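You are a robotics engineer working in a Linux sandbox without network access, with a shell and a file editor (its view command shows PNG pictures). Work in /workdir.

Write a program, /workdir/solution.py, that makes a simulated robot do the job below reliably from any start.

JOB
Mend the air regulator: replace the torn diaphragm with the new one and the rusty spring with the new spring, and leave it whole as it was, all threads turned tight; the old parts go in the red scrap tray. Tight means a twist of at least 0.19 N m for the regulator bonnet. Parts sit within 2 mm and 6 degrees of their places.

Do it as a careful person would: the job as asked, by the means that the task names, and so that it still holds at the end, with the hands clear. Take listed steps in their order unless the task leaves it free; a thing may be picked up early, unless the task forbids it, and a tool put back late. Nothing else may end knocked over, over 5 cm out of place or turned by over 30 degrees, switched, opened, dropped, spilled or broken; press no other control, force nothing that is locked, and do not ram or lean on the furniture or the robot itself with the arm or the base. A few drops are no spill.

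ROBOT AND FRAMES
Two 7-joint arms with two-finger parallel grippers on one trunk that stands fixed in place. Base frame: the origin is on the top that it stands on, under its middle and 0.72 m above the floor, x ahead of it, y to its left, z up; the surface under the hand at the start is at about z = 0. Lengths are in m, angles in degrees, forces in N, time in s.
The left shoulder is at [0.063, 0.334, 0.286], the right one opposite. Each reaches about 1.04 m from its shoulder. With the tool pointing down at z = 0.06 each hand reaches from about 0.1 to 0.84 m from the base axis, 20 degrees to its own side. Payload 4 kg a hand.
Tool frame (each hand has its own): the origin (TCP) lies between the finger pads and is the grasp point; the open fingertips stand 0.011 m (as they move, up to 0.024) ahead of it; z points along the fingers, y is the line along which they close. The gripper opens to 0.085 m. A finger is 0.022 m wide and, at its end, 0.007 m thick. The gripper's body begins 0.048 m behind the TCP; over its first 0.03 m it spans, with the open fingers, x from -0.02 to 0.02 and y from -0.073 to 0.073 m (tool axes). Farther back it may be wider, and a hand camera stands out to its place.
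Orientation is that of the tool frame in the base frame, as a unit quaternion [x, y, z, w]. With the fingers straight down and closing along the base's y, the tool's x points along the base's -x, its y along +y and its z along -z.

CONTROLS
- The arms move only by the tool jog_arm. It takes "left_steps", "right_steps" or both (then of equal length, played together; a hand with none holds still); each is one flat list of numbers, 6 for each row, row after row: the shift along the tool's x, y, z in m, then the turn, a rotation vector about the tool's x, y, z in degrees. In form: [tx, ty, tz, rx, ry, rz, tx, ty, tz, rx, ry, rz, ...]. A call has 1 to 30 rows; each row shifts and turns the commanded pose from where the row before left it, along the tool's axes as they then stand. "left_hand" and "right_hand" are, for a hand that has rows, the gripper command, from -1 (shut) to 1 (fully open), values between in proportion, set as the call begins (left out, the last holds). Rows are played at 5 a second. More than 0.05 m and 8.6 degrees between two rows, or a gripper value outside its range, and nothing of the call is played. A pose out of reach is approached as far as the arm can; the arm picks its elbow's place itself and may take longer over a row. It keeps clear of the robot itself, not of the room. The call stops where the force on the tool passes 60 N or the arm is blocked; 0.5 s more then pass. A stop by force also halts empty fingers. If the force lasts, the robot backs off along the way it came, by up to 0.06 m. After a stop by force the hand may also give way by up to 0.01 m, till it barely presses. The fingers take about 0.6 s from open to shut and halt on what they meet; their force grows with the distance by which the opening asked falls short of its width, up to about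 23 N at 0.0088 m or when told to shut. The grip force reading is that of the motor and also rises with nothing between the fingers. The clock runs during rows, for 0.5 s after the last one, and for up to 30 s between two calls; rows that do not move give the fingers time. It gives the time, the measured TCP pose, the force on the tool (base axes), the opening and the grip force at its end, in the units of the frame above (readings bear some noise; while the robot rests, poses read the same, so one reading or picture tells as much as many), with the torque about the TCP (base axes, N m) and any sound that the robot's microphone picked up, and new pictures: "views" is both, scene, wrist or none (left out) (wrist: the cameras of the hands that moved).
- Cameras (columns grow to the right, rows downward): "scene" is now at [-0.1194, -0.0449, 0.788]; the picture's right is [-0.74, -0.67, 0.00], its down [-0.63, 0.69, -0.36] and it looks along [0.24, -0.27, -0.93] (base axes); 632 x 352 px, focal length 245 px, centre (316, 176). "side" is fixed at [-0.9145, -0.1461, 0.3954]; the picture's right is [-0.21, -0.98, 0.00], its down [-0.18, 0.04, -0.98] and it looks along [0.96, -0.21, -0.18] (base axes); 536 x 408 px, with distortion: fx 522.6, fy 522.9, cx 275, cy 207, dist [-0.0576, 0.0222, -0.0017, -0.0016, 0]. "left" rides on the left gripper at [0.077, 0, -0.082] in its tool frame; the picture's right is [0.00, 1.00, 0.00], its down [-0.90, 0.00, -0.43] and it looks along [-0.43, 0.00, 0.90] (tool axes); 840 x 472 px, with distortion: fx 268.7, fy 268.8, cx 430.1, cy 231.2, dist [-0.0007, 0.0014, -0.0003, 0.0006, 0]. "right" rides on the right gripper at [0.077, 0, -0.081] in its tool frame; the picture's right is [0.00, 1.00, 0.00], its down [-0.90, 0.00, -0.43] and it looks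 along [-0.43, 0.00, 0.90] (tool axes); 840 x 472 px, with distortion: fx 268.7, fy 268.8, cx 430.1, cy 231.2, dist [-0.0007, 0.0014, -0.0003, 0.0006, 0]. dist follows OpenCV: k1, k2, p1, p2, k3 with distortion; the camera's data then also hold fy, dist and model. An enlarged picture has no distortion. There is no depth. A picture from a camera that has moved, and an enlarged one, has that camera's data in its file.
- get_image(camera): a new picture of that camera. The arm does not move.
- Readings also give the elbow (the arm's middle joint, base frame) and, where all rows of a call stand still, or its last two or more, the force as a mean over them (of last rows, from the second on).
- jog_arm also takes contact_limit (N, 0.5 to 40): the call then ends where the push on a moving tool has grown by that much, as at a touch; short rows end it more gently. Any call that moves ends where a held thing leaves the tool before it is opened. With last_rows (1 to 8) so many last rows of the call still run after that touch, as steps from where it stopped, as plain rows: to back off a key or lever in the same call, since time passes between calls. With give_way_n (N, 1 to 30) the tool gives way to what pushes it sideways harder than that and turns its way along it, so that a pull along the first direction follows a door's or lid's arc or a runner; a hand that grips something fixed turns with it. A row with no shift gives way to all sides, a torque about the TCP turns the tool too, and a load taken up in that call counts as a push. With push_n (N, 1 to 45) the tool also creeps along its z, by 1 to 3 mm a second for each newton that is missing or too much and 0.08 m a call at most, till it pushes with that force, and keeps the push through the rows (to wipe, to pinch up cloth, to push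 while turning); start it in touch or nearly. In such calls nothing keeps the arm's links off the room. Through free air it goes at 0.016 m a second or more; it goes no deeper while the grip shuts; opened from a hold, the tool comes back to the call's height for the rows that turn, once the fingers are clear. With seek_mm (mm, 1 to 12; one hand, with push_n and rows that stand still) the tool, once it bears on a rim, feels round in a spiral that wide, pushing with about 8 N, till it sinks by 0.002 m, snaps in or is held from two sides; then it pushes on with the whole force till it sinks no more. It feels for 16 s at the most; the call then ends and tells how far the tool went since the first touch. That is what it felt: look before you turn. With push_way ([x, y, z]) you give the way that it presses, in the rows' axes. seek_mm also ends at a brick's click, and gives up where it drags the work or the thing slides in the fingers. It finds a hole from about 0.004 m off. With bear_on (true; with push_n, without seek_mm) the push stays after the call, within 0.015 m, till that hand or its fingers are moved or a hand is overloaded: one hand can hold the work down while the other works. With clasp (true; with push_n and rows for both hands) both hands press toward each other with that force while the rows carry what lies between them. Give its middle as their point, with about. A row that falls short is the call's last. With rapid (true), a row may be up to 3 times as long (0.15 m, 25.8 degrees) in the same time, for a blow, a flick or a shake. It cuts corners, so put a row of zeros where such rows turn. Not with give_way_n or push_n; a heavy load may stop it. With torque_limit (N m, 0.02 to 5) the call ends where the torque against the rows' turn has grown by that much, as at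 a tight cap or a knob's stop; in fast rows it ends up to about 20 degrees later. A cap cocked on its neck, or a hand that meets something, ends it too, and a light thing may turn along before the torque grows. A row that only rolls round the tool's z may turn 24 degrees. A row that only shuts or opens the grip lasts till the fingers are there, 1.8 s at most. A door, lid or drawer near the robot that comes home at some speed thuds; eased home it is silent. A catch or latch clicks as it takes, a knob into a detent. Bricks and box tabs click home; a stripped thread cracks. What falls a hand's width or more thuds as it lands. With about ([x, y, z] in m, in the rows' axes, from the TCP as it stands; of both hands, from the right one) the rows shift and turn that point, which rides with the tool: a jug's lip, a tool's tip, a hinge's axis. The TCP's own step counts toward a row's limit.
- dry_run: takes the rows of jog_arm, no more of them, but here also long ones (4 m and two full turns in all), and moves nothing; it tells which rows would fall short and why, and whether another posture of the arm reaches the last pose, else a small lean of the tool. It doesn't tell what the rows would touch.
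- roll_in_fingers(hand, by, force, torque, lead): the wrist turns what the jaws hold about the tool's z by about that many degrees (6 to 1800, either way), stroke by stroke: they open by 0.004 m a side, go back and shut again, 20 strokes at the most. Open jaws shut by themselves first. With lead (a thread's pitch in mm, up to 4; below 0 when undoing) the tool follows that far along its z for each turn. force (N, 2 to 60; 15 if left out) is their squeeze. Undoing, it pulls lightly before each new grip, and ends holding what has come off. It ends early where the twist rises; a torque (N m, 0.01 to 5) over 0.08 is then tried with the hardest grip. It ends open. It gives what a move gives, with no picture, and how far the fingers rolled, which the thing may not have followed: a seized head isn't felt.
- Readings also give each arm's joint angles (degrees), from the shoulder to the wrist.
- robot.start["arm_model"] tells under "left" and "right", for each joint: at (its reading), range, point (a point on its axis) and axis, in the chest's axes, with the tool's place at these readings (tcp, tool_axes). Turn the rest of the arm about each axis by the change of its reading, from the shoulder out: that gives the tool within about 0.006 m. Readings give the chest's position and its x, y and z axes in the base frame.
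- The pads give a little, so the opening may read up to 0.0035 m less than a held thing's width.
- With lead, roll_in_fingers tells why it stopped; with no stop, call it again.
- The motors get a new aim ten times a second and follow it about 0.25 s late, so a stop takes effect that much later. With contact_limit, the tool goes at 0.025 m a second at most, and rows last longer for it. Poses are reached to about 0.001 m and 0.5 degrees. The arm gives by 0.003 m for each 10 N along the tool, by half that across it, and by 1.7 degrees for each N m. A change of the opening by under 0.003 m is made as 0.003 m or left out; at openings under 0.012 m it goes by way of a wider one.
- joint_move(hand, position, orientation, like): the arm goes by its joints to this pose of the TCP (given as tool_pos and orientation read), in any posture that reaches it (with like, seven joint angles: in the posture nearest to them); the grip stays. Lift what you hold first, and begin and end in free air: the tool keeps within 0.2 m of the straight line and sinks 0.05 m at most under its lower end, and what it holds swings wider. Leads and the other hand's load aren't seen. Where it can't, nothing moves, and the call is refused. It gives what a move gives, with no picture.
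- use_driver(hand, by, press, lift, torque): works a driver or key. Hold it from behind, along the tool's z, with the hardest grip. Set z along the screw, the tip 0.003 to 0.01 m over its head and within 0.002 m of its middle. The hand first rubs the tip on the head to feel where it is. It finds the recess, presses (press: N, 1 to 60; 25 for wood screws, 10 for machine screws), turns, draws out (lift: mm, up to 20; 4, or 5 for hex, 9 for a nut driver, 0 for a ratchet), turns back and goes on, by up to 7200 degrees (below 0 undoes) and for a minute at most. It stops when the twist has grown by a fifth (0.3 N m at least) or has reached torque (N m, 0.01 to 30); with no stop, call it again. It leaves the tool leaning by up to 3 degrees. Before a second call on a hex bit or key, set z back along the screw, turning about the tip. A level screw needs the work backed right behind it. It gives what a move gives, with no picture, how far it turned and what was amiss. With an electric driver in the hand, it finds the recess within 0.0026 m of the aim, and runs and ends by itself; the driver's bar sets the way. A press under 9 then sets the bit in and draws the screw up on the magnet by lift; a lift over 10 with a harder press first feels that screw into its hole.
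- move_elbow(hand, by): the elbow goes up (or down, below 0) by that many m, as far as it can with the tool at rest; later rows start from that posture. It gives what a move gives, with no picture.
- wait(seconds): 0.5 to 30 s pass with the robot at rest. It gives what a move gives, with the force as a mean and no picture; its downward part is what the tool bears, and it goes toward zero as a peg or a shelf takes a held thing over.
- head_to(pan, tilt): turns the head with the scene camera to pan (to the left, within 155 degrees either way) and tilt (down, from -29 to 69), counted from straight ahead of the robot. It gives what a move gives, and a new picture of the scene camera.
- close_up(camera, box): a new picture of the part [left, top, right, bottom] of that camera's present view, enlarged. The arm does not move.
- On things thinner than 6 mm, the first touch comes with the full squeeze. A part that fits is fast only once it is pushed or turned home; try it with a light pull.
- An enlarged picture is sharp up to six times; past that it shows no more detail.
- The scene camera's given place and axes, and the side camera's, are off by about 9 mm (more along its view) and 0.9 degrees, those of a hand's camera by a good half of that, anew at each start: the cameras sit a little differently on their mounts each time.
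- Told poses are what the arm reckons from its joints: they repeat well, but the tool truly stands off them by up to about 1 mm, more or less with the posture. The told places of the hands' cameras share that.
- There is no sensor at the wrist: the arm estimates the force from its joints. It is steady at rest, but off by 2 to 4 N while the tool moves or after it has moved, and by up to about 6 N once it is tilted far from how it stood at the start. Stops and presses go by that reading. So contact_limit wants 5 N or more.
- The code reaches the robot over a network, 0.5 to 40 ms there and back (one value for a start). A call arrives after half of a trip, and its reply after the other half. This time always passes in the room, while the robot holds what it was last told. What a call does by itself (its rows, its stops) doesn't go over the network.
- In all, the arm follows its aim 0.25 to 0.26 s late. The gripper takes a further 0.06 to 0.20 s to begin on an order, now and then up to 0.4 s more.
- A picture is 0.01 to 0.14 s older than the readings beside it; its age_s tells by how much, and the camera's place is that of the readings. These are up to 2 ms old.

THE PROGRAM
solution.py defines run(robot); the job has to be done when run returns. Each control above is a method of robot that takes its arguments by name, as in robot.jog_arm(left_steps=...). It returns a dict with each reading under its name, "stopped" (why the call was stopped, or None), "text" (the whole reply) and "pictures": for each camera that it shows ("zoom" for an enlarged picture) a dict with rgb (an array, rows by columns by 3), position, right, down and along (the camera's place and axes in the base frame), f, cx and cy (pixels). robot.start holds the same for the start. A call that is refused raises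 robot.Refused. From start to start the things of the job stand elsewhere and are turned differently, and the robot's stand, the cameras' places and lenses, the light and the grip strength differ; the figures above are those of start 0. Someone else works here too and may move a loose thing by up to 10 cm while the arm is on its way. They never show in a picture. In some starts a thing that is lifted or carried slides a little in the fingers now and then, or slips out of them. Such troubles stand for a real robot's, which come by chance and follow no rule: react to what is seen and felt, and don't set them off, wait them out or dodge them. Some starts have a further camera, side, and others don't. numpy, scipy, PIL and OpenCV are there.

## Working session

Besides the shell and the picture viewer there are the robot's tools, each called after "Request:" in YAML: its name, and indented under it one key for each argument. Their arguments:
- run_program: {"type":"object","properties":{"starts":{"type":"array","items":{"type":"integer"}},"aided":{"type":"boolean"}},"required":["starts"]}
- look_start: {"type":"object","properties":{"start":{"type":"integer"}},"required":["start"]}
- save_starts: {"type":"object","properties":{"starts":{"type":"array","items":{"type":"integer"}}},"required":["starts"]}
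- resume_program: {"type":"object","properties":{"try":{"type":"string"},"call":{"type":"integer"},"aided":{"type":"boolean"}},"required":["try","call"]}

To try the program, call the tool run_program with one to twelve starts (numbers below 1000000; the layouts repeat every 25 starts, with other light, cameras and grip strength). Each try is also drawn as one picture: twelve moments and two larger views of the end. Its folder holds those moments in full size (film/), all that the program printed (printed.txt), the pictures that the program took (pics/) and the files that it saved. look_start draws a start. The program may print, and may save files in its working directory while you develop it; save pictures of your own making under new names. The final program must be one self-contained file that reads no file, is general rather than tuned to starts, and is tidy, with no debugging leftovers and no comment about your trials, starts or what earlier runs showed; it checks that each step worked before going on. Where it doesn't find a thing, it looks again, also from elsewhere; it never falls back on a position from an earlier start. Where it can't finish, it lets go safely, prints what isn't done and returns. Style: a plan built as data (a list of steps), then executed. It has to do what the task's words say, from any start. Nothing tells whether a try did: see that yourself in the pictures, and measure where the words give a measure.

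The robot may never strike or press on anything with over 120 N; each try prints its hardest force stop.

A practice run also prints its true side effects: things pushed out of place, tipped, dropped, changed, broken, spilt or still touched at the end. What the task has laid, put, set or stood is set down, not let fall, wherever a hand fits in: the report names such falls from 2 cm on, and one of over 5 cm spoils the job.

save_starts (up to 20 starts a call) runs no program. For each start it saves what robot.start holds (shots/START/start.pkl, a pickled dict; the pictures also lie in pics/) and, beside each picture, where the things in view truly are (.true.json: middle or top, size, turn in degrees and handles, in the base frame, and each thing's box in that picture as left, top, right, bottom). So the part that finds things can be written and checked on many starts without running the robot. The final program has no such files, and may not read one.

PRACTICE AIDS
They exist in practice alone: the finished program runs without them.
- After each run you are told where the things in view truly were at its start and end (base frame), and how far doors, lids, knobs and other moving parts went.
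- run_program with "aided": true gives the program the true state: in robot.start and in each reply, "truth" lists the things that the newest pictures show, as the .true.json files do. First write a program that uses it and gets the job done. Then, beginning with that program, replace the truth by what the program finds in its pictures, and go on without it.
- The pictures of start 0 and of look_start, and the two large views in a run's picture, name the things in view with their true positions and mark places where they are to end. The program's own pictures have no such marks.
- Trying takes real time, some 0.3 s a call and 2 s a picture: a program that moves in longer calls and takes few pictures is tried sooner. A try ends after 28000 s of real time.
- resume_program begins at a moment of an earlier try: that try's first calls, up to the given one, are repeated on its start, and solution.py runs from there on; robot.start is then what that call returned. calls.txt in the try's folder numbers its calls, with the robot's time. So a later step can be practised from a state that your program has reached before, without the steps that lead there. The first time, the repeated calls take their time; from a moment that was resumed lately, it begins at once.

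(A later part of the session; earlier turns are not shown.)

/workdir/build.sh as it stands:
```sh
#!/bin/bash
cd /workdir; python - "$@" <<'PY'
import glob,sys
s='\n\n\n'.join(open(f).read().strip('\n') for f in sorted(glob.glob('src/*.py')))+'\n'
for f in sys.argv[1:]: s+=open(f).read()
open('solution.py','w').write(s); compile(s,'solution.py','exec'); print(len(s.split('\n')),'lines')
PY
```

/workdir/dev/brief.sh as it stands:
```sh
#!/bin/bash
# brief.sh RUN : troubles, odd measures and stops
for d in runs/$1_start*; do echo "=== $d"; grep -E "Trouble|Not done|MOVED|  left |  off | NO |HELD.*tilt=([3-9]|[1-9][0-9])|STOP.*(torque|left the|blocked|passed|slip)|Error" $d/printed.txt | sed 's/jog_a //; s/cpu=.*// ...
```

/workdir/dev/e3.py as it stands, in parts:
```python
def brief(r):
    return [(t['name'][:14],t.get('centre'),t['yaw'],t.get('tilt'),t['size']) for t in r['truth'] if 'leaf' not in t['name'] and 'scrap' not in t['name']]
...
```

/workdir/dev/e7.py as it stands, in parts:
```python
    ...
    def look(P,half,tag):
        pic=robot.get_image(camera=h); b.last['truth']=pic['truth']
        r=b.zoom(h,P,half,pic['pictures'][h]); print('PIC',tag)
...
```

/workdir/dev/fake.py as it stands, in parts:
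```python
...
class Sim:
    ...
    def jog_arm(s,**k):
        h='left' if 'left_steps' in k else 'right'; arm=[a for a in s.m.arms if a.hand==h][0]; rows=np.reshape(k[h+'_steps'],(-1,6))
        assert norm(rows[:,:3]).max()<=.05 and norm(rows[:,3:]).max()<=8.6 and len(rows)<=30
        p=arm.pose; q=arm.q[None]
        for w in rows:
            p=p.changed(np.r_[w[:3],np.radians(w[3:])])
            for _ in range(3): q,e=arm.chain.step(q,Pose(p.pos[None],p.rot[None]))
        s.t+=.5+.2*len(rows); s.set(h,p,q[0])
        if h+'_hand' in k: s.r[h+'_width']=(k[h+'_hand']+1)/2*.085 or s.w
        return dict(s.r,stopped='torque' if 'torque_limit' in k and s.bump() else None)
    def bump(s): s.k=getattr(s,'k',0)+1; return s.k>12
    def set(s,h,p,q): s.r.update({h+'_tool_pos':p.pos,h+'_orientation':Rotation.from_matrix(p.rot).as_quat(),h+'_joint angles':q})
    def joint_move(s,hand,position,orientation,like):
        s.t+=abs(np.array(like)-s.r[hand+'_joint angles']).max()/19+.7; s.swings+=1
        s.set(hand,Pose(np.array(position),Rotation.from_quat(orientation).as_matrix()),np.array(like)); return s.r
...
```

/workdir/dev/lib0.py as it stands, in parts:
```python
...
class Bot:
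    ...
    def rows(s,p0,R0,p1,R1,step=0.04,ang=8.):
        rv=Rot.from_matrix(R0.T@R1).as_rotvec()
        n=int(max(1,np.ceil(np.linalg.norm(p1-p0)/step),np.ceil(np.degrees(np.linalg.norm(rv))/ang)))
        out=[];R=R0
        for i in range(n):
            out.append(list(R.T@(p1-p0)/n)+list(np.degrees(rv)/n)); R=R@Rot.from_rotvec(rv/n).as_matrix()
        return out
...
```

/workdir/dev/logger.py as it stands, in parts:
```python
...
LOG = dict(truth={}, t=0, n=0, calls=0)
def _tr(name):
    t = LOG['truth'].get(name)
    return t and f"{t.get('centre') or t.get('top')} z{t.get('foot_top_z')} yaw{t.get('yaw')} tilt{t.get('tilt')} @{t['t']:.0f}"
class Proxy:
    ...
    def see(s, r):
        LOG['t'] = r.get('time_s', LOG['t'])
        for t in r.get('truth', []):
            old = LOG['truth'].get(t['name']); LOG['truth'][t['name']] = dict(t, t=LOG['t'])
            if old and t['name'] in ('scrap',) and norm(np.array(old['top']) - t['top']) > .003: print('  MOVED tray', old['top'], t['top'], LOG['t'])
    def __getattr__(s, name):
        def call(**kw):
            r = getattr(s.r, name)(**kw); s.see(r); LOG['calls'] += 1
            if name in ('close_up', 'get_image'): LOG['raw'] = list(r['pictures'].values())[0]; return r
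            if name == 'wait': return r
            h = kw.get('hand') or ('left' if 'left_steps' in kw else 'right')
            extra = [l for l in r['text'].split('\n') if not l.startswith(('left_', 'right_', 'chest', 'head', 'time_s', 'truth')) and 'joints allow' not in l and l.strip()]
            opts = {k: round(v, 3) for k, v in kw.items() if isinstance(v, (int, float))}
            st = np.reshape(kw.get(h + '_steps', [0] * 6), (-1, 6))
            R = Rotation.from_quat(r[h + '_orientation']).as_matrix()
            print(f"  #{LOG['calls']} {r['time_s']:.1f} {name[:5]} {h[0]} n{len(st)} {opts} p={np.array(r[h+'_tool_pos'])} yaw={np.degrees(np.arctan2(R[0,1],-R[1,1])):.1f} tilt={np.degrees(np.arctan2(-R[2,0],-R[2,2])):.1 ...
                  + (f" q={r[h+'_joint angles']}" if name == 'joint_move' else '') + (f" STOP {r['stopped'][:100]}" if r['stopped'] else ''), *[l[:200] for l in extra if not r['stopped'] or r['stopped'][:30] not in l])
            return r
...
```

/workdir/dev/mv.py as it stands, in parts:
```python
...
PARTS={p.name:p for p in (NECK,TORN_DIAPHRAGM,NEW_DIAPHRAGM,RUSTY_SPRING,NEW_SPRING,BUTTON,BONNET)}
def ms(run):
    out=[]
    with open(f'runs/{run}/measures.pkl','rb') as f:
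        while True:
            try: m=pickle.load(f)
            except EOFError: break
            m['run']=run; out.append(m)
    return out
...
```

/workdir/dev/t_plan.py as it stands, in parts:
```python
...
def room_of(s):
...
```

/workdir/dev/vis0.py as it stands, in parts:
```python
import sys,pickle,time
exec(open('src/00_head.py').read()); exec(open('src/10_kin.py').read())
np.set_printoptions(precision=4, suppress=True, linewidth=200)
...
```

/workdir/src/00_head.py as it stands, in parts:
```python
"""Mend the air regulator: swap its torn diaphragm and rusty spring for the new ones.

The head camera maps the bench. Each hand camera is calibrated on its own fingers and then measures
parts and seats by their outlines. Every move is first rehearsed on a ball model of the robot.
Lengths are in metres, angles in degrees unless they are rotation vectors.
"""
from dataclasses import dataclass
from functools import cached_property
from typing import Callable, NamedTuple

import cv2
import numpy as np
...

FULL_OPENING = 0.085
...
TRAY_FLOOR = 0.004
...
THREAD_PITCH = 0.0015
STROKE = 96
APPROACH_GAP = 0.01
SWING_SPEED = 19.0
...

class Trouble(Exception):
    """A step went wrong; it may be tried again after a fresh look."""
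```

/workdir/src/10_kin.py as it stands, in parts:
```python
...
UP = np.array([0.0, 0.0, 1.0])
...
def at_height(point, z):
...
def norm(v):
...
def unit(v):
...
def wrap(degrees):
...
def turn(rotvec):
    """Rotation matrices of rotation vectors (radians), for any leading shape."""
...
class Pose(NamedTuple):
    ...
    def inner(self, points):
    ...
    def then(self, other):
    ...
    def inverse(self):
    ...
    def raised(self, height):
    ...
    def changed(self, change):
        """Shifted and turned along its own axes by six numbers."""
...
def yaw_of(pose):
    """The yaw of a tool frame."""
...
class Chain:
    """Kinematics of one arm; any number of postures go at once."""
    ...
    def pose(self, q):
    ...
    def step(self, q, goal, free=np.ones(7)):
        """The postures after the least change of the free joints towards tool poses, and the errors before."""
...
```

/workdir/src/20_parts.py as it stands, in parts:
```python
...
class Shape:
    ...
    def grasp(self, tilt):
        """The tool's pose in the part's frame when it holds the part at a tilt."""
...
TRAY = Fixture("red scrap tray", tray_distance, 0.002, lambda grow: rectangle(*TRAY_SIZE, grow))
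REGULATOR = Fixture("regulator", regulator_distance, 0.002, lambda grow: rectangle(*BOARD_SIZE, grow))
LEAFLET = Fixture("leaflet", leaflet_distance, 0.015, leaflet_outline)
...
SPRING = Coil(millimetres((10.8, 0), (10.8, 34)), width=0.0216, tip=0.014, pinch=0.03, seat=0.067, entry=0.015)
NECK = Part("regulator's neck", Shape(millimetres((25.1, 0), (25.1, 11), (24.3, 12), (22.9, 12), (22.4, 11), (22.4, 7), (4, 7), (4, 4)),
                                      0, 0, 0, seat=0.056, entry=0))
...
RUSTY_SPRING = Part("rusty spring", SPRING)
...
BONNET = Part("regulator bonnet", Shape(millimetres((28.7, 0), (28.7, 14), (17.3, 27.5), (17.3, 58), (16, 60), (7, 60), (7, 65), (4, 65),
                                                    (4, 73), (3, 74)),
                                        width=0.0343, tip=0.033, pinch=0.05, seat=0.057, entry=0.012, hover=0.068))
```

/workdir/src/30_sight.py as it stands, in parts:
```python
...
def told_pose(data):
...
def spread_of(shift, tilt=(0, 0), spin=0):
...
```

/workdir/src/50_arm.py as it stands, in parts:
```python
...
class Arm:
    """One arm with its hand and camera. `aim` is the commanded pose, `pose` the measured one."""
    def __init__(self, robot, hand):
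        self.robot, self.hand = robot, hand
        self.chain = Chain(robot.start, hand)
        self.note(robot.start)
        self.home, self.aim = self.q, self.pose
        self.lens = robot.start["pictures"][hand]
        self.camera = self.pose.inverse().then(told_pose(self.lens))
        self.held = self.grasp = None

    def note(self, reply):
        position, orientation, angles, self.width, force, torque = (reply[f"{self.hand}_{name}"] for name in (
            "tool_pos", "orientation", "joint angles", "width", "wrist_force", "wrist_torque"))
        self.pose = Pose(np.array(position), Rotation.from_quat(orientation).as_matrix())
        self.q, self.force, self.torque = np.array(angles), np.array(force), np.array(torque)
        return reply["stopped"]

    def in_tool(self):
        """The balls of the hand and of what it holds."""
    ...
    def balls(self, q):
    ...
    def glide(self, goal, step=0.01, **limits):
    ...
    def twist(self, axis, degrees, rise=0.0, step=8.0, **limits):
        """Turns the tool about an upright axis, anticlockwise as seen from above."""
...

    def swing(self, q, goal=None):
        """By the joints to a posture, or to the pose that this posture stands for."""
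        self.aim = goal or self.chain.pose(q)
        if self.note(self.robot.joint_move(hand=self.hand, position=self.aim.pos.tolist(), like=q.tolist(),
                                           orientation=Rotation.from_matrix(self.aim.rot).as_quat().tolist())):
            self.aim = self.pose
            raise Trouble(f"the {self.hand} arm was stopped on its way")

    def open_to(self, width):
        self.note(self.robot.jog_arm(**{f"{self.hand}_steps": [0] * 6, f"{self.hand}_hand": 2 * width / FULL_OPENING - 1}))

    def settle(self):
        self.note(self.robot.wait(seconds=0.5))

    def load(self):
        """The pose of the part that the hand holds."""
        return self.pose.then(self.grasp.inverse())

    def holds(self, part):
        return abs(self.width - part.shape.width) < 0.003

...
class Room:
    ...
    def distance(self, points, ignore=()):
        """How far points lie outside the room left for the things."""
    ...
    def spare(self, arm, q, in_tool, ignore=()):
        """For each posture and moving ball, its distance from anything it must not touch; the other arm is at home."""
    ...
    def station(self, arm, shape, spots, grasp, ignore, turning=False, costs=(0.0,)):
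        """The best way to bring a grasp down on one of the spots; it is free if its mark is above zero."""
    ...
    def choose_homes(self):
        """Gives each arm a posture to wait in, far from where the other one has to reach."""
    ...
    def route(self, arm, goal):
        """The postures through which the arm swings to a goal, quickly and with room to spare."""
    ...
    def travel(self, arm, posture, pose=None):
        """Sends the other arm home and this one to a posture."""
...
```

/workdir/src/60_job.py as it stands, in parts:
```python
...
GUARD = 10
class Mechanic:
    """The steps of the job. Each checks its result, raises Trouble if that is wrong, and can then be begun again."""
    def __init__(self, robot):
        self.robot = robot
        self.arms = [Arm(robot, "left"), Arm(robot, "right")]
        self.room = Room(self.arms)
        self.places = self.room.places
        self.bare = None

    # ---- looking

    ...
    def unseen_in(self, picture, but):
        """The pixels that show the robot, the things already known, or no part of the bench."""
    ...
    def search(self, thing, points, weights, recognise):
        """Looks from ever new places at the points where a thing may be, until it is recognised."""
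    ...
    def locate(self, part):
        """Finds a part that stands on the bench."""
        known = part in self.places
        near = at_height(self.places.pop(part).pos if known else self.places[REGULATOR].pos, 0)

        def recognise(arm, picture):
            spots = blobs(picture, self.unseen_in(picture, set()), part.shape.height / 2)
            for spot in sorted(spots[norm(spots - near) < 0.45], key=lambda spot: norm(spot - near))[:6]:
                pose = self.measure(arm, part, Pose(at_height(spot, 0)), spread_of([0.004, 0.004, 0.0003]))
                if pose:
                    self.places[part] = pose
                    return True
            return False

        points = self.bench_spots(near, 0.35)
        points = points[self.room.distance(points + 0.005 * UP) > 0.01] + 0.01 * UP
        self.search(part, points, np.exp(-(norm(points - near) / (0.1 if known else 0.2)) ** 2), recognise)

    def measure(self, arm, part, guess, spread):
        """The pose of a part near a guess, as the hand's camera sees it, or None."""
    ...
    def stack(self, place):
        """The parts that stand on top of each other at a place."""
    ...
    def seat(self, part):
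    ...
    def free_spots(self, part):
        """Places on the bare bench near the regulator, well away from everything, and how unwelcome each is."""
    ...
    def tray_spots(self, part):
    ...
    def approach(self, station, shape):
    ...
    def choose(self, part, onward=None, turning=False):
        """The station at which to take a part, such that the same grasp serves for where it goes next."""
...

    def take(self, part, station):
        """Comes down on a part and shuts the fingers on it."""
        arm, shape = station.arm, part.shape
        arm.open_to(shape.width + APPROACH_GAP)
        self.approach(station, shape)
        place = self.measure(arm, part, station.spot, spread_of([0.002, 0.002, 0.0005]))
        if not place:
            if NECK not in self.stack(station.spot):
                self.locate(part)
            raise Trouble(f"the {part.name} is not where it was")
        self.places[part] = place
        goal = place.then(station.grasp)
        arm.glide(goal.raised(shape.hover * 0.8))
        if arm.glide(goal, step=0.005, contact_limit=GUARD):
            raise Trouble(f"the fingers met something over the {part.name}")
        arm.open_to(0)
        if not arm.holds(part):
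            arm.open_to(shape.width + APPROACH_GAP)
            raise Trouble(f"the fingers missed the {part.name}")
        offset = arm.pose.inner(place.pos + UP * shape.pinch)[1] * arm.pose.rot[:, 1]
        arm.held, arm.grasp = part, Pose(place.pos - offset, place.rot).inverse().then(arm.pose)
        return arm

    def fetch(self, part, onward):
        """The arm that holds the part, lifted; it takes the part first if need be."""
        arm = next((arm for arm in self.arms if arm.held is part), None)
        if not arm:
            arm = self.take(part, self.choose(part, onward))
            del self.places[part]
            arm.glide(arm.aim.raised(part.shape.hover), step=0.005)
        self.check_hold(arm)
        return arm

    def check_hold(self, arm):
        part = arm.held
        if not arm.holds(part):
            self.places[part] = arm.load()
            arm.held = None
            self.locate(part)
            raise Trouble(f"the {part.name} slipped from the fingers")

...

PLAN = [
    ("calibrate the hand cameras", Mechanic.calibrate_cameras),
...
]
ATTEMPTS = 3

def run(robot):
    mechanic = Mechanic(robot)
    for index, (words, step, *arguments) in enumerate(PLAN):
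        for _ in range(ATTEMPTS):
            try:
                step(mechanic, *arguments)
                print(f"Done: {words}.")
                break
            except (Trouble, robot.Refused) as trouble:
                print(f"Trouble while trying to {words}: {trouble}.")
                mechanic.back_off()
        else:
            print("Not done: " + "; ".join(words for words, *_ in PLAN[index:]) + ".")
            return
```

Request:
resume_program:
  try: "023_start0"
  call: 305
  aided: true

```text
start 0: the program ran to its end; ended at 579 s after 90 calls; force stops 0; side effects: rg bonnet is still touched; picture: runs/026_start0/film.png
truly, at the start (base frame, m): new diaphragm middle [0.167, -0.399, 0.009], turned -72.0 degrees; new spring middle [0.194, -0.158, 0.017], turned 166.0 degrees; regulator bonnet middle [0.095, -0.209, 0.094], turned -45.0 degrees; scrap top [0.287, -0.499, 0.004], turned -28.0 degrees; regulator leaflet middle [0.347, -0.06, 0.133], turned -30.0 degrees; red scrap tray middle [0.287, -0.499, 0.015], turned -28.0 degrees
truly, at the end (base frame, m): new diaphragm middle [0.096, -0.209, 0.072], turned -92.0 degrees; new spring middle [0.096, -0.209, 0.084], turned 177.0 degrees; regulator bonnet middle [0.095, -0.209, 0.094], turned -2.0 degrees; torn diaphragm middle [0.278, -0.517, 0.013], turned -66.0 degrees; rusty spring middle [0.306, -0.466, 0.021], turned 26.0 degrees; scrap top [0.287, -0.499, 0.004], turned -28.0 degrees; regulator leaflet middle [0.347, -0.06, 0.133], turned -30.0 degrees; red scrap tray middle [0.287, -0.499, 0.015], turned -28.0 degrees
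, 0.094], -2.0) -2.0 -2.0 -2.0 [ 0.0949 -0.2054  0.1184]
stop True turned 0.7 T=[-0.59 -0.13  0.  ] ([0.095, -0.209, 0.094], 1.0) 1.0 1.0 1.0 [ 0.0949 -0.2057  0.1183]
stop True turned 23.1 T=[-0.23 -0.23  0.12] ([0.095, -0.209, 0.094], -1.0) -2.0 -2.0 -2.0 [ 0.0948 -0.2043  0.1189]
stop True turned 1.6 T=[-0.37  0.09 -0.12] ([0.096, -0.209, 0.094], -2.0) -2.0 -2.0 -2.0 [ 0.0948 -0.2046  0.1189]
```

```bash
cd /workdir && cat runs/026_start0/printed.txt | cut -c1-160
```

```text
96.42316892108231 [-0.28  0.06  0.08] ([0.095, -0.209, 0.095], -55.0)
stop True turned 35.1 T=[-0.37 -0.01  0.23] ([0.095, -0.209, 0.095], -90.0) -90.0 -90.0 -90.0 [ 0.095  -0.2067  0.1188]
stop False turned 95.7 T=[-0.39 -0.12  0.37] ([0.096, -0.209, 0.095], 174.0) 174.0 174.0 173.0 [ 0.095  -0.2067  0.1173]
stop False turned 95.8 T=[-0.11  0.41  0.22] ([0.096, -0.209, 0.094], 77.0) 77.0 77.0 77.0 [ 0.0948 -0.2064  0.1181]
stop True turned 86.3 T=[-0.17 -0.04  0.16] ([0.095, -0.209, 0.094], -2.0) -2.0 -2.0 -2.0 [ 0.0948 -0.205   0.1181]
stop True turned 0.6 T=[-0.16 -0.03  0.06] ([0.095, -0.209, 0.094], -2.0) -2.0 -2.0 -2.0 [ 0.0947 -0.2045  0.118 ]
stop True turned 1.9 T=[-0.48  0.31  0.01] ([0.096, -0.209, 0.094], -2.0) -2.0 -2.0 -2.0 [ 0.0948 -0.205   0.1181]
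stop True turned 0.6 T=[-0.25 -0.05 -0.06] ([0.096, -0.209, 0.094], -2.0) -2.0 -2.0 -2.0 [ 0.0948 -0.2052  0.1182]
stop True turned 1.0 T=[-0.59  0.06 -0.14] ([0.096, -0.209, 0.094], -2.0) -2.0 -2.0 -2.0 [ 0.0949 -0.2054  0.1184]
stop True turned 0.7 T=[-0.59 -0.13  0.  ] ([0.095, -0.209, 0.094], 1.0) 1.0 1.0 1.0 [ 0.0949 -0.2057  0.1183]
stop True turned 23.1 T=[-0.23 -0.23  0.12] ([0.095, -0.209, 0.094], -1.0) -2.0 -2.0 -2.0 [ 0.0948 -0.2043  0.1189]
stop True turned 1.6 T=[-0.37  0.09 -0.12] ([0.096, -0.209, 0.094], -2.0) -2.0 -2.0 -2.0 [ 0.0948 -0.2046  0.1189]
                                                                                                                                                                
```

```bash
cd /workdir && tail -5 runs/023_start27/calls.txt; grep "joint r" runs/023_start27/printed.txt | tail -2 | cut -c1-260; cat dev/t_plan.py | head -40; ls runs/023_start27/film
```

```text
121 228.7 s jog_arm
122 231.0 s jog_arm
123 231.9 s jog_arm
124 234.4 s jog_arm
125 236.3 s joint_move
  #14 25.7 joint r n1 {} p=[ 0.4772 -0.5638  0.3214] yaw=180.0 tilt=-0.1 F=[-0.1, 0.2, -1.1] T=[-0.05, -0.09, -0.1] w=0.0504 g=0.1 q=[-6.0, 25.7, 38.3, 75.1, -15.8, 84.6, -137.0]
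  #23 48.3 joint r n1 {} p=[ 0.5865 -0.1999  0.4446] yaw=-153.1 tilt=33.7 F=[2.3, 0.1, -2.0] T=[0.16, -0.03, 0.2] w=0.0504 g=0.0 q=[9.2, 8.4, 1.4, 81.6, -12.3, 58.2, -157.4]
exec(open('/workdir/dev/common.py').read())
class Fake:
    def __init__(s,n): s.start=pickle.load(open(f'shots/{n}/start.pkl','rb'))
def room_of(s):
    d=survey_data(s); T=truth_of(s); r=Fake(s); arms=[Arm(r,h) for h in ('left','right')]; room=Room(arms)
    pic=Picture(d['head'],told_pose(d['head'])); robot=pic.covered_by(room.robot_balls(),0.003); bare=bare_bench(pic,robot)
    room.bound(pic.ground[bare]); P=lambda n:Pose(T[n][0],about_z(T[n][1]))
    room.places={TRAY:P('scrap'),REGULATOR:P('regulator bonnet'),NEW_DIAPHRAGM:P('new diaphragm'),NEW_SPRING:P('new spring')}
    unseen=robot|~pic.area_of(pic.ground[bare])|pic.area_of(P('scrap').outer(TRAY.outline(.02)))|pic.area_of(P('regulator bonnet').outer(np.vstack([REGULATOR.outline(.02),UP*.13])))
    room.axis=Pose(room.places[REGULATOR].pos)
    room.places[REGULATOR]=room.places[REGULATOR].spun(180).then(Pose(vec(0,0.006)))
    room.pic=pic
    room.places[LEAFLET]=find_leaflet(pic,unseen)
    return room
if __name__=='__main__':
  TILTS=(-30,-15,0,15,30,40)
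  for s in map(int,sys.argv[1:]) if len(sys.argv)>1 else range(25):
    t0=time.time(); room=room_of(s); R=room.axis; out=[]
    for arm in room.arms:
        arm.width=0.05
        out.append(f"{arm.hand[0]}: screw "+' '.join(f"{max(room.station(arm,BONNET.shape,[R.raised(.057)],BONNET.shape.grasp(t),sweep=STROKE).mark,0):.2f}" for t in (-30,-20,-10,0,10,20,30)))
    print(s,*out)
    for name,shape,a,b,ign in (('tornD',DIAPHRAGM,[R.raised(.063)],[Pose(room.places[TRAY].outer(vec(0,y,.004))) for y in (-.03,.03)],()),('newD',DIAPHRAGM,[R.raised(.063)],[room.places[NEW_DIAPHRAGM]],(NEW_DIAPHRAGM,)),('newS',SPRING,[R.raised(.067)],[room.places[NEW_SPRING]],(NEW_SPRING,))):
        o=sorted(((min(room.station(arm,shape,x,shape.grasp(t),ign).mark for x in (a,b))*np.exp(-abs(t)/60),arm.hand[0],t) for arm in room.arms for t in TILTS),reverse=True)
        print('     ',name,*(f"{h}{t}:{m:.2f}" for m,h,t in o[:3]),end='')
    print('      t',round(time.time()-t0,1))
00_0s.png
01_20s.png
02_40s.png
03_58s.png
04_81s.png
05_93s.png
06_111s.png
07_127s.png
08_152s.png
09_179s.png
10_201s.png
11_237s.png
```

View /workdir/runs/023_start27/film.png

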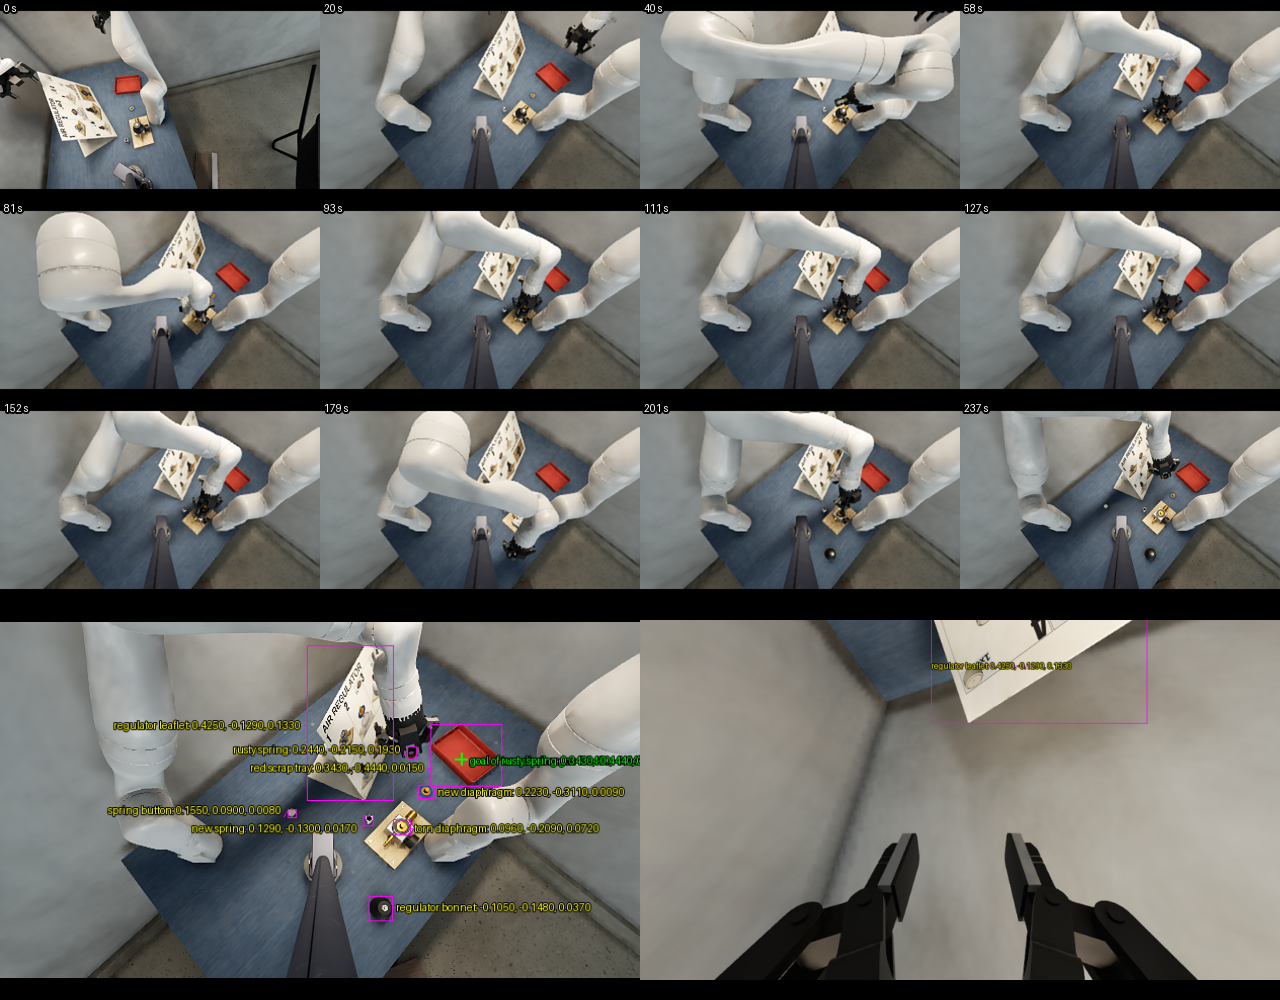

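```bash
cd /workdir && ls shots | tr '\n' ' '; cat > dev/t_ref.py <<'EOF'
exec(open('/workdir/dev/mv.py').read().split("if __name__")[0]); exec(open('/workdir/dev/t_plan.py').read().split("if __name__")[0].split('\n',1)[1])
m=ms('023_start27')[10]; room=room_of(2); ALL={**PARTS,**{f.name:f for f in (TRAY,REGULATOR,LEAFLET)}}
room.places.clear(); room.places.update({ALL[k]:Pose(*v) for k,v in m['places'].items()}); del room.places[RUSTY_SPRING]
l,r=room.arms; l.q=np.array([62.3,28.6,0.1,91,-23.3,46.3,-53]); r.q=r.home=np.array([9.2,8.4,1.4,81.6,-12.3,58.2,-157.4]); l.width=.0213; r.width=.05
l.held=RUSTY_SPRING; l.grasp=SPRING.grasp(20)
M=Mechanic.__new__(Mechanic); M.room=room; M.places=room.places; M.arms=room.arms
spots,costs=M.tray_spots(RUSTY_SPRING); s=room.station(l,SPRING,spots,l.grasp,{RUSTY_SPRING},costs=costs); print(s.mark,s.posture,s.spot.pos)
for q in np.linspace(l.q,s.posture,8):
    a,b=l.balls(q),r.balls(r.q); d=cdist(a[:,:3],b[:,:3])-a[:,3:]-b[:,3]; i,j=np.unravel_index(d.argmin(),d.shape); print(q.round(0),d.min().round(3),a[i].round(2),b[j].round(2), room.spare(l,q[None],l.in_tool()).min().round(3))
EOF
python dev/t_ref.py
```

```text
0 1 10 11 12 13 14 15 16 17 18 19 2 20 21 22 23 24 3 4 5 6 7 8 9 0.7924549710848663 [ 73.0879  69.8657   0.      28.4678  11.8661  65.1821 143.4939] [ 0.3481 -0.4163  0.004 ]
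[ 62.  29.   0.  91. -23.  46. -53.] 0.141 [ 0.21 -0.17  0.31  0.02] [ 0.06 -0.32  0.29  0.05] 0.082
[ 64.  34.   0.  82. -18.  49. -25.] 0.122 [ 0.24 -0.26  0.29  0.02] [ 0.06 -0.32  0.29  0.05] 0.088
[ 65.  40.   0.  73. -13.  52.   3.] 0.103 [ 0.31 -0.17  0.48  0.04] [ 0.46 -0.23  0.54  0.02] 0.09
[67. 46.  0. 64. -8. 54. 31.] 0.099 [ 0.31 -0.21  0.47  0.04] [ 0.46 -0.23  0.54  0.02] 0.089
[68. 52.  0. 55. -3. 57. 59.] 0.103 [ 0.24 -0.33  0.3   0.02] [ 0.07 -0.33  0.33  0.05] 0.082
[70. 58.  0. 46.  2. 60. 87.] 0.091 [ 0.27 -0.3   0.43  0.04] [ 0.09 -0.33  0.47  0.05] 0.057
[ 72.  64.   0.  37.   7.  62. 115.] 0.083 [ 0.26 -0.33  0.41  0.04] [ 0.08 -0.33  0.42  0.05] 0.039
[ 73.  70.   0.  28.  12.  65. 143.] 0.075 [ 0.25 -0.3   0.39  0.05] [ 0.08 -0.33  0.42  0.05] 0.034
```

```bash
cd /workdir && cat >> dev/t_ref.py <<'EOF'
print(room.route(l,s.posture)); g=s.spot.then(s.grasp).raised(.05); print(g.pos.tolist(),Rotation.from_matrix(g.rot).as_quat().tolist())
big=[]
for f in glob.glob('runs/0[12]*/printed.txt'):
    last={}
    for line in open(f):
        mm=re.search(r'joint (\w) .* q=\[(.*?)\]',line)
        if mm:
            q=np.array(mm[2].split(','),float)
            if mm[1] in last: big.append((abs(q-last[mm[1]]).max().round(),abs(q-last[mm[1]]).argmax(),f[5:16]))
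            last[mm[1]]=q
print(len(big),sorted(big)[-12:])
EOF
python dev/t_ref.py | tail -4
```

```text
[ 73.  70.   0.  28.  12.  65. 143.] 0.075 [ 0.25 -0.3   0.39  0.05] [ 0.08 -0.33  0.42  0.05] 0.034
[[ 73.0879  69.8657   0.      28.4678  11.8661  65.1821 143.4939]]
[0.34527693847578794, -0.41391323289659493, 0.09420234284575132] [0.3368240888334652, 0.9254165783983233, -0.059391174613884705, 0.16317591116653482]
452 [(np.float64(166.0), np.int64(6), '023_start37'), (np.float64(177.0), np.int64(6), '019_start0/'), (np.float64(183.0), np.int64(6), '023_start37'), (np.float64(184.0), np.int64(6), '023_start0/'), (np.float64(204.0), np.int64(6), '023_start45'), (np.float64(204.0), np.int64(6), '023_start45'), (np.float64(205.0), np.int64(6), '023_start45'), (np.float64(210.0), np.int64(6), '023_start45'), (np.float64(224.0), np.int64(6), '023_start17'), (np.float64(224.0), np.int64(6), '023_start27'), (np.float64(224.0), np.int64(6), '023_start37'), (np.float64(237.0), np.int64(6), '023_start17')]
```

```bash
cd /workdir && cat > dev/x_ref.py <<'EOF'


def run(robot):
    np.set_printoptions(precision=4, suppress=True, linewidth=220)
    st = dict(robot.start)
    arm = Arm.__new__(Arm); arm.robot = robot; arm.hand = "left"; arm.note(st); arm.aim = arm.pose
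    print(st.keys())
    import pickle
    arm.chain = Chain(st if "arm_model" in st else pickle.load(open("/workdir/shots/2/start.pkl", "rb")), "left")
    q0, q1 = arm.q, np.array([73.0879, 69.8657, 0., 28.4678, 11.8661, 65.1821, 143.4939])
    for t in (1, 0.5, 0.7, 0.8, 0.9, 1):
        try:
            arm.swing(q0 + (q1 - q0) * t); print(t, "ok", arm.q)
        except robot.Refused as e:
            print(t, "refused", e)
    goal = arm.chain.pose(q1); way = arm.aim.inverse().then(goal)
    print(robot.dry_run(left_steps=np.r_[way.pos, Rotation.from_matrix(way.rot).as_rotvec(degrees=True)].tolist())["text"][:600])
    print(" " * 2100)
EOF
./build.sh dev/x_ref.py
```

```text
1349 lines
```

Request:
resume_program:
  try: "023_start27"
  call: 125
  aided: true

```text
start 27: the program ran to its end; ended at 250 s after 7 calls; force stops 0; side effects: rg rusty is still touched; picture: runs/027_start27/film.png
truly, at the start (base frame, m): new diaphragm middle [0.223, -0.311, 0.009], turned 133.0 degrees; new spring middle [0.129, -0.13, 0.017], turned 3.0 degrees; regulator bonnet middle [0.095, -0.209, 0.094], turned -45.0 degrees; scrap top [0.343, -0.444, 0.004], turned -54.0 degrees; regulator leaflet middle [0.425, -0.129, 0.133], turned -26.0 degrees; red scrap tray middle [0.343, -0.444, 0.015], turned -54.0 degrees
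truly, at the end (base frame, m): new diaphragm middle [0.223, -0.311, 0.009], turned 133.0 degrees; new spring middle [0.129, -0.13, 0.017], turned 3.0 degrees; spring button middle [0.155, 0.09, 0.008], turned -175.0 degrees; regulator bonnet middle [-0.105, -0.148, 0.037], turned 18.0 degrees; torn diaphragm middle [0.096, -0.209, 0.072], turned -45.0 degrees; scrap top [0.343, -0.444, 0.004], turned -54.0 degrees; red scrap tray middle [0.343, -0.444, 0.015], turned -54.0 degrees; regulator leaflet middle [0.425, -0.129, 0.133], turned -26.0 degrees
bow', 'chest position', 'chest axes', 'head pan, tilt', 'truth', 'pictures', 'arm_model'])
1 refused it found no way there; nothing moved
0.5 ok [67.  49.3 -1.7 59.6 -3.9 55.7 44.2]
0.7 ok [69.3 57.5 -1.7 47.5  3.2 59.2 83.6]
0.8 ok [ 70.7  61.6  -0.9  41.2   6.   61.1 103.5]
0.9 ok [ 71.3  65.9  -2.9  34.6  11.6  63.5 122.4]
1 ok [ 72.9  69.8  -1.3  28.7  13.5  64.9 142.7]
every row is in reach
```

```bash
cd /workdir && cat runs/027_start27/printed.txt | cut -c1-600
```

```text
dict_keys(['stopped', 'text', 'time_s', 'left_tool_pos', 'left_orientation', 'left_wrist_force', 'left_wrist_torque', 'left_width', 'left_gripper_force', 'left_joint angles', 'left_elbow', 'right_tool_pos', 'right_orientation', 'right_wrist_force', 'right_wrist_torque', 'right_width', 'right_gripper_force', 'right_joint angles', 'right_elbow', 'chest position', 'chest axes', 'head pan, tilt', 'truth', 'pictures', 'arm_model'])
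1 refused it found no way there; nothing moved
0.5 ok [67.  49.3 -1.7 59.6 -3.9 55.7 44.2]
0.7 ok [69.3 57.5 -1.7 47.5  3.2 59.2 83.6]
0.8 ok [ 70.7  61.6  -0.9  41.2   6.   61.1 103.5]
0.9 ok [ 71.3  65.9  -2.9  34.6  11.6  63.5 122.4]
1 ok [ 72.9  69.8  -1.3  28.7  13.5  64.9 142.7]
every row is in reach
                                                                                                                                                                                                                                                                                                                                                                                                                                                                                                                                                                                                                        
```

```bash
cd /workdir && cp -r src /tmp/src_023 && python - <<'EOF'
import re
def sub(path, a, b):
    s=open(path).read(); assert s.count(a)==1,(path,a,s.count(a)); open(path,'w').write(s.replace(a,b))
A='src/50_arm.py'; J='src/60_job.py'
sub('src/00_head.py',"STROKE = 96\n","THREAD_TURN = 1080\nSTROKE = 96\n")
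sub('src/00_head.py','''    """A step went wrong; it may be tried again after a fresh look."""
''','''    """A step went wrong; it may be tried again after a fresh look."""


class Slip(Trouble):
    """A part has left its place between the fingers."""
''')
sub(A,'''        self.held = self.grasp = None
''','''        self.held = self.grasp = None
        self.shut = False
''')
sub(A,'''        return reply["stopped"]
''','''        if self.held and ("held thing" in str(reply["stopped"]) or not self.holds(self.held)):
            self.aim = self.pose
            raise Slip(f"the {self.held.name} slipped in the fingers")
        return reply["stopped"]
''')
sub(A,'''        self.note(robot.start)
        self.home, self.aim = self.q, self.pose
        self.lens = robot.start["pictures"][hand]
        self.camera = self.pose.inverse().then(told_pose(self.lens))
        self.held = self.grasp = None
        self.shut = False
''','''        self.held, self.grasp, self.shut = None, None, False
        self.note(robot.start)
        self.home, self.aim = self.q, self.pose
        self.lens = robot.start["pictures"][hand]
        self.camera = self.pose.inverse().then(told_pose(self.lens))
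''')
sub(A,'''        position, orientation, angles, self.width, force, torque = (reply[f"{self.hand}_{name}"] for name in (
            "tool_pos", "orientation", "joint angles", "width", "wrist_force", "wrist_torque"))
        self.pose = Pose(np.array(position), Rotation.from_quat(orientation).as_matrix())
        self.q, self.force, self.torque = np.array(angles), np.array(force), np.array(torque)
''','''        """Takes in the readings of a reply; tells why the call was stopped, if it was."""
        position, orientation, angles, self.width = (reply[f"{self.hand}_{name}"] for name in (
            "tool_pos", "orientation", "joint angles", "width"))
        self.pose, self.q = Pose(np.array(position), Rotation.from_quat(orientation).as_matrix()), np.array(angles)
''')
s=open(A).read(); i=s.index('    def swing('); j=s.index('    def settle(')
s=s[:i]+'''    def swing(self, q, goal=None):
        """By the joints to a posture, or to the pose that this posture stands for; in halves if the whole is refused."""
        aim = goal or self.chain.pose(q)
        try:
            stopped = self.note(self.robot.joint_move(hand=self.hand, position=aim.pos.tolist(), like=q.tolist(),
                                                      orientation=Rotation.from_matrix(aim.rot).as_quat().tolist()))
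        except self.robot.Refused:
            if abs(q - self.q).max() < 10:
                raise
            self.swing((self.q + q) / 2)
            return self.swing(q, goal)
        self.aim = self.pose if stopped else aim
        if stopped:
            raise Trouble(f"the {self.hand} arm was stopped on its way")

    def open_to(self, width):
        self.held, self.shut = None, width == 0
        self.note(self.robot.jog_arm(**{f"{self.hand}_steps": [0] * 6, f"{self.hand}_hand": 2 * width / FULL_OPENING - 1}))

'''+s[j:]
open(A,'w').write(s)

sub(J,"        self.bare = None\n","        self.bare = None\n        self.threaded = THREAD_TURN\n")
sub(J,'''        known = part in self.places
        near = at_height(self.places.pop(part).pos if known else self.places[REGULATOR].pos, 0)
''','''        known = part in self.places
        near = at_height(self.places[part if known else REGULATOR].pos, 0)
''')
sub(J,"self.unseen_in(picture, set())","self.unseen_in(picture, {part})")
sub(J,"points[self.room.distance(points + 0.005 * UP) > 0.01]","points[self.room.distance(points + 0.005 * UP, {part}) > 0.01]")
s=open(J).read(); i=s.index('    def take('); j=s.index('PLAN = [')
s=s[:i]+'''    def take(self, part, station):
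        """Comes down on a part and shuts the fingers on it."""
        arm, shape = station.arm, part.shape
        arm.open_to(shape.width + APPROACH_GAP)
        self.approach(station, shape)
        place = self.measure(arm, part, station.spot, spread_of([0.002, 0.002, 0.0005]))
        if not place:
            self.locate(part)
            raise Trouble(f"the {part.name} is not where it was")
        self.places[part] = place
        goal = place.then(station.grasp)
        arm.glide(goal.raised(shape.hover * 0.8))
        if arm.glide(goal, step=0.005, contact_limit=GUARD):
            raise Trouble(f"the fingers met something over the {part.name}")
        arm.open_to(0)
        if not arm.holds(part):
            raise Trouble(f"the fingers missed the {part.name}")
        offset = arm.pose.inner(place.pos + UP * shape.pinch)[1] * arm.pose.rot[:, 1]
        arm.grasp = Pose(place.pos - offset, place.rot).inverse().then(arm.pose)
        return arm

    def lift(self, arm, part):
        """Raises a gripped part; tells whether it came free."""
        start, arm.held = arm.aim, part
        if arm.glide(start.raised(0.012), step=0.002, contact_limit=7):
            arm.held = None
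            arm.glide(start)
            return False
        del self.places[part]
        arm.glide(start.raised(part.shape.hover), step=0.005)
        return True

    def fetch(self, part, onward):
        """The arm that holds the part, lifted; it takes the part first if need be."""
        arm = next((arm for arm in self.arms if arm.held is part), None)
        if not arm:
            arm = self.take(part, self.choose(part, onward))
            if not self.lift(arm, part):
                raise Trouble(f"the {part.name} sticks")
        return arm

    def measure_load(self, arm):
        """Learns how the part now sits in the fingers."""
        for doubt in (1, 2.5):
            pose = self.measure(arm, arm.held, arm.load(), spread_of([0.002 * doubt, 0.0005, 0.002 * doubt], (0.5, 4 * doubt)))
            if pose:
                arm.grasp = pose.inverse().then(arm.pose)
                return

    def bring(self, part, onward):
        """Carries a part over its goal."""
        arm = self.fetch(part, onward)
        station = onward(arm, arm.grasp)
        if station.mark <= 0:
            raise Trouble(f"the hand cannot bring the {part.name} to its place")
        self.approach(station, part.shape)
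        self.measure_load(arm)
        return station

    def lower(self, arm, spot, entry):
        """Feels the held part down onto a spot; gives the height that it stays above it."""
        goal = spot.then(arm.grasp)
        arm.glide(goal.raised(arm.held.shape.hover * 0.8))
        if not arm.glide(goal.raised(entry + 0.006), step=0.005, contact_limit=GUARD):
            goal = Pose(goal.pos + at_height(goal.pos - arm.pose.pos, 0) / 2, goal.rot)
            arm.glide(goal.raised(entry + 0.003))
            arm.glide(goal.raised(-0.004), step=0.001, contact_limit=5)
        return arm.pose.pos[2] - goal.pos[2]

    def release(self, arm, part):
        self.places[part] = arm.load()
        arm.open_to(part.shape.width + APPROACH_GAP)
        arm.glide(arm.aim.raised(part.shape.hover))
        arm.settle()

    def put_down(self, part, spots, costs):
        _, arm, spot, *_ = self.bring(part, lambda arm, grasp: self.room.station(arm, part.shape, spots, grasp, {part}, costs=costs))
        if self.lower(arm, spot, 0) > 0.004:
            raise Trouble(f"something is in the way under the {part.name}")
        self.release(arm, part)
        self.places[part] = self.measure(arm, part, spot, spread_of([0.002, 0.002, 0.0005]))
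        if not self.places[part]:
            self.places[part] = spot
            self.locate(part)

    def lay_aside(self, part):
        self.put_down(part, *self.free_spots(part))

    def scrap(self, part):
        self.put_down(part, *self.tray_spots(part))

    def set_on(self, part, base, turning=False):
        """Brings a part down on its base in the regulator, aiming a little aside wherever it has caught on a rim."""
        ignore, aside = self.stack(self.places[NECK]) | {part}, np.zeros(3)
        for _ in range(4):
            station = self.bring(part, lambda arm, grasp: self.room.station(arm, part.shape, [self.seat(part)], grasp, ignore, turning))
            arm = station.arm
            self.places[base] = self.measure(arm, base, self.places[base], spread_of([0.0015, 0.0015, 0.0007])) or self.places[base]
            spot = Pose(at_height(self.places[base].pos, self.places[base].pos[2] - base.shape.seat + part.shape.seat) + aside, station.spot.rot)
            left = self.lower(arm, spot, part.shape.entry)
            print(f"  left {left:.4f}")
            if left < (0.007 if turning else 0.002):
                return station
            arm.glide(arm.aim.raised(part.shape.hover))
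            before = arm.load().rot[:, 2]
            self.measure_load(arm)
            lean = at_height(arm.load().rot[:, 2] - before, 0)
            aside += unit(lean) * min(norm(lean) / 0.05, 1) * 0.0007
        raise Trouble(f"the {part.name} does not go home")

    def check_seat(self, arm, part):
        """Raises Trouble unless the part is seen to sit in its place in the regulator."""
        pose = self.measure(arm, part, self.places[part], spread_of([0.001, 0.001, 0.0012], (1.5, 1.5)))
        if not pose:
            raise Trouble(f"the {part.name} is not seen in its place")
        neck = part is not BONNET and self.measure(arm, NECK, self.places[NECK], spread_of([0.001, 0.001, 0.0007])) or self.places[NECK]
        off = pose.pos - neck.pos - UP * (part.shape.seat - NECK.shape.seat)
        print("  off", off * 1000)
        if abs(off).max() > 0.0025 or norm(pose.rot[:2, 2]) > np.radians(5):
            self.places[part] = pose
            raise Trouble(f"the {part.name} sits askew")
        self.places[part] = Pose(pose.pos)

    def fit(self, part, base):
        arm = self.set_on(part, base).arm
        self.release(arm, part)
        self.check_seat(arm, part)

    # ---- the thread

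    def angle(self, station):
        return wrap(yaw_of(station.arm.aim) - yaw_of(station.spot.then(station.grasp)))

    def turn_to(self, station, angle, lead=0.0, **limits):
        """Turns the hand about the bonnet to an angle within the station's sweep, rising by the lead for a full turn."""
        arm, degrees = station.arm, angle - self.angle(station)
        return abs(degrees) > 3 and arm.twist(arm.aim.then(arm.grasp.inverse()).pos, degrees, degrees / 360 * lead, **limits)

    def grip_at(self, station, angle):
        if abs(angle - self.angle(station)) > 3 or not station.arm.shut:
            station.arm.open_to(BONNET.shape.width + APPROACH_GAP)
            self.turn_to(station, angle)
            station.arm.open_to(0)
        if not station.arm.holds(BONNET):
            raise Trouble("the fingers missed the bonnet")

    def stroke(self, station, sense, **limits):
        """Turns the bonnet along its thread from a new grip, outward for a sense of 1, inward for -1; tells how far."""
        start, end = sorted((0, station.sweep))[::sense]
        station.arm.open_to(BONNET.shape.width + APPROACH_GAP)
        self.turn_to(station, start)
        self.grip_at(station, start)
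        self.turn_to(station, end, THREAD_PITCH, **limits)
        turned = abs(self.angle(station) - start)
        self.threaded -= sense * turned
        return turned

    def unscrew(self):
        station = self.choose(BONNET, turning=True)
        arm = self.take(BONNET, station)
        for _ in range(24):
            if self.threaded < -STROKE:
                self.grip_at(station, 0)
                if self.lift(arm, BONNET):
                    return
            self.stroke(station, 1)
        raise Trouble("the bonnet does not come off")

    def screw_on(self):
        """The torque reading is rough, so the thread's end has to stop several strokes running before it is believed."""
        if self.threaded > 0:
            self.unscrew()
        station = self.set_on(BONNET, NECK, turning=True)
        arm, stops = station.arm, 0
        self.places[BONNET], self.threaded = arm.load(), 0
        for _ in range(24):
            turned = self.stroke(station, -1, torque_limit=0.3)
            stops = stops + 1 if turned < STROKE / 3 and self.threaded > THREAD_TURN - STROKE else 0
            if stops == 3:
                self.turn_to(station, self.angle(station) - 8, step=2)
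                arm.open_to(BONNET.shape.width + APPROACH_GAP)
                self.turn_to(station, 0)
                self.release(arm, BONNET)
                self.places[BONNET] = self.seat(BONNET)
                return self.check_seat(arm, BONNET)
        raise Trouble("the bonnet does not come tight")

    # ---- getting clear

    def make_room(self):
        self.room.choose_homes()

    def withdraw(self):
        for arm in self.arms:
            self.room.travel(arm, arm.home)

    def let_go(self, arm):
        """After a slip: sets down what the fingers have caught again, and notes where the part should have landed."""
        part, place = arm.held, arm.load()
        arm.held = None
        self.places[part] = self.seat(part) if NECK in self.stack(place) else Pose(at_height(place.pos, 0))
        if arm.width > 0.002:
            arm.glide(arm.aim.raised(self.places[part].pos[2] - place.pos[2]), step=0.003, contact_limit=5)
        arm.open_to(part.shape.width + APPROACH_GAP)

    def back_off(self, trouble):
        """After a trouble: frees each hand that has no sound hold, and lifts each that stands low."""
        for arm in self.arms:
            if arm.held and isinstance(trouble, Slip):
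                self.let_go(arm)
            elif arm.shut and not arm.held:
                arm.open_to(arm.width + APPROACH_GAP)
            for _ in range(3):
                if self.room.walls and self.room.spare(arm, arm.q[None], arm.in_tool()).min() < 0:
                    arm.glide(arm.aim.raised(0.03))


'''+s[j:]
s=s.replace("mechanic.back_off()","mechanic.back_off(trouble)").replace("ATTEMPTS = 3","ATTEMPTS = 5")
open(J,'w').write(s)
sub('dev/logger.py','''            r = getattr(s.r, name)(**kw); s.see(r)''','''            try: r = getattr(s.r, name)(**kw)
            except s.Refused as e: print('  REFUSED', name, e, kw.get('like')); raise
            if name == 'joint_move' and abs(np.array(kw['like']) - r[kw['hand'] + '_joint angles']).max() > 10: print('  WILD', kw['like'])
            s.see(r)''')
sub('dev/logger.py','''def run(robot):
''','''_bo = Mechanic.back_off
def _back_off(self, trouble):
    _bo(self, trouble)
    self.robot.get_image(camera='scene'); [self.robot.get_image(camera=a.hand) for a in self.arms]
    for n in LOG['truth']:
        if LOG['truth'][n].get('tilt') is not None: print('  AFTER', n, _tr(n))
Mechanic.back_off = _back_off
def run(robot):
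''')
sub('dev/brief.sh','Trouble|Not done|MOVED','Trouble|Not done|REFUSED|WILD|AFTER.*tilt[1-9]|MOVED')
EOF
./build.sh dev/logger.py; grep -n "def stack" -A4 src/60_job.py
```

```text
1463 lines
140:    def stack(self, place):
141-        """The parts that stand on top of each other at a place."""
142-        return {thing for thing, pose in self.places.items() if isinstance(thing, Part) and norm((pose.pos - place.pos)[:2]) < 0.008}
143-
144-    def seat(self, part):
```

```bash
cd /workdir && python - <<'EOF'
def sub(path, a, b):
    s=open(path).read(); assert s.count(a)==1,(path,a,s.count(a)); open(path,'w').write(s.replace(a,b))
J='src/60_job.py'
sub(J,'''        if abs(angle - self.angle(station)) > 3 or not station.arm.shut:
            station.arm.open_to(BONNET.shape.width + APPROACH_GAP)
            self.turn_to(station, angle)
            station.arm.open_to(0)
''','''        station.arm.open_to(BONNET.shape.width + APPROACH_GAP)
        self.turn_to(station, angle)
        station.arm.open_to(0)
''')
sub(J,'''        station.arm.open_to(BONNET.shape.width + APPROACH_GAP)
        self.turn_to(station, start)
        self.grip_at(station, start)
''','''        self.grip_at(station, start)
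''')
sub(J,"        return abs(degrees) > 3 and arm.twist(arm.aim.then(arm.grasp.inverse()).pos, degrees, degrees / 360 * lead, **limits)",
"""        if abs(degrees) > 1:
            arm.twist(arm.aim.then(arm.grasp.inverse()).pos, degrees, degrees / 360 * lead, **limits)""")
sub('dev/fake.py',"""        return dict(s.r,stopped='torque' if 'torque_limit' in k and s.bump() else None)""","""        return dict(s.r,stopped=None)""")
sub('dev/fake.py',"""        p=arm.pose; q=arm.q[None]
""","""        p=arm.pose; q=arm.q[None]
        if 'torque_limit' in k and s.bump():
            p=p.changed(np.r_[rows[0,:3],np.radians(rows[0,3:])]); s.set(h,p,arm.chain.step(q,Pose(p.pos[None],p.rot[None]))[0][0]); return dict(s.r,stopped='torque')
""")
EOF
./build.sh dev/logger.py; timeout 500 python dev/fake.py 0 3
```

```text
1461 lines
  left -0.0040
  off [ 0.018   0.0065 -4.0241]
   TROUBLE fit the new diaphragm the new diaphragm sits askew
0 l20:0.44 l10:0.92 l30:0.61 r30:0.31 l10:0.41 sim 266s swings 22 cpu 6
  left -0.0040
  off [ 0.0412  0.015  -3.9698]
   TROUBLE fit the new diaphragm the new diaphragm sits askew
3 r-0:0.84 r-0:0.97 r10:0.89 r20:0.63 r20:0.74 sim 224s swings 16 cpu 6
```

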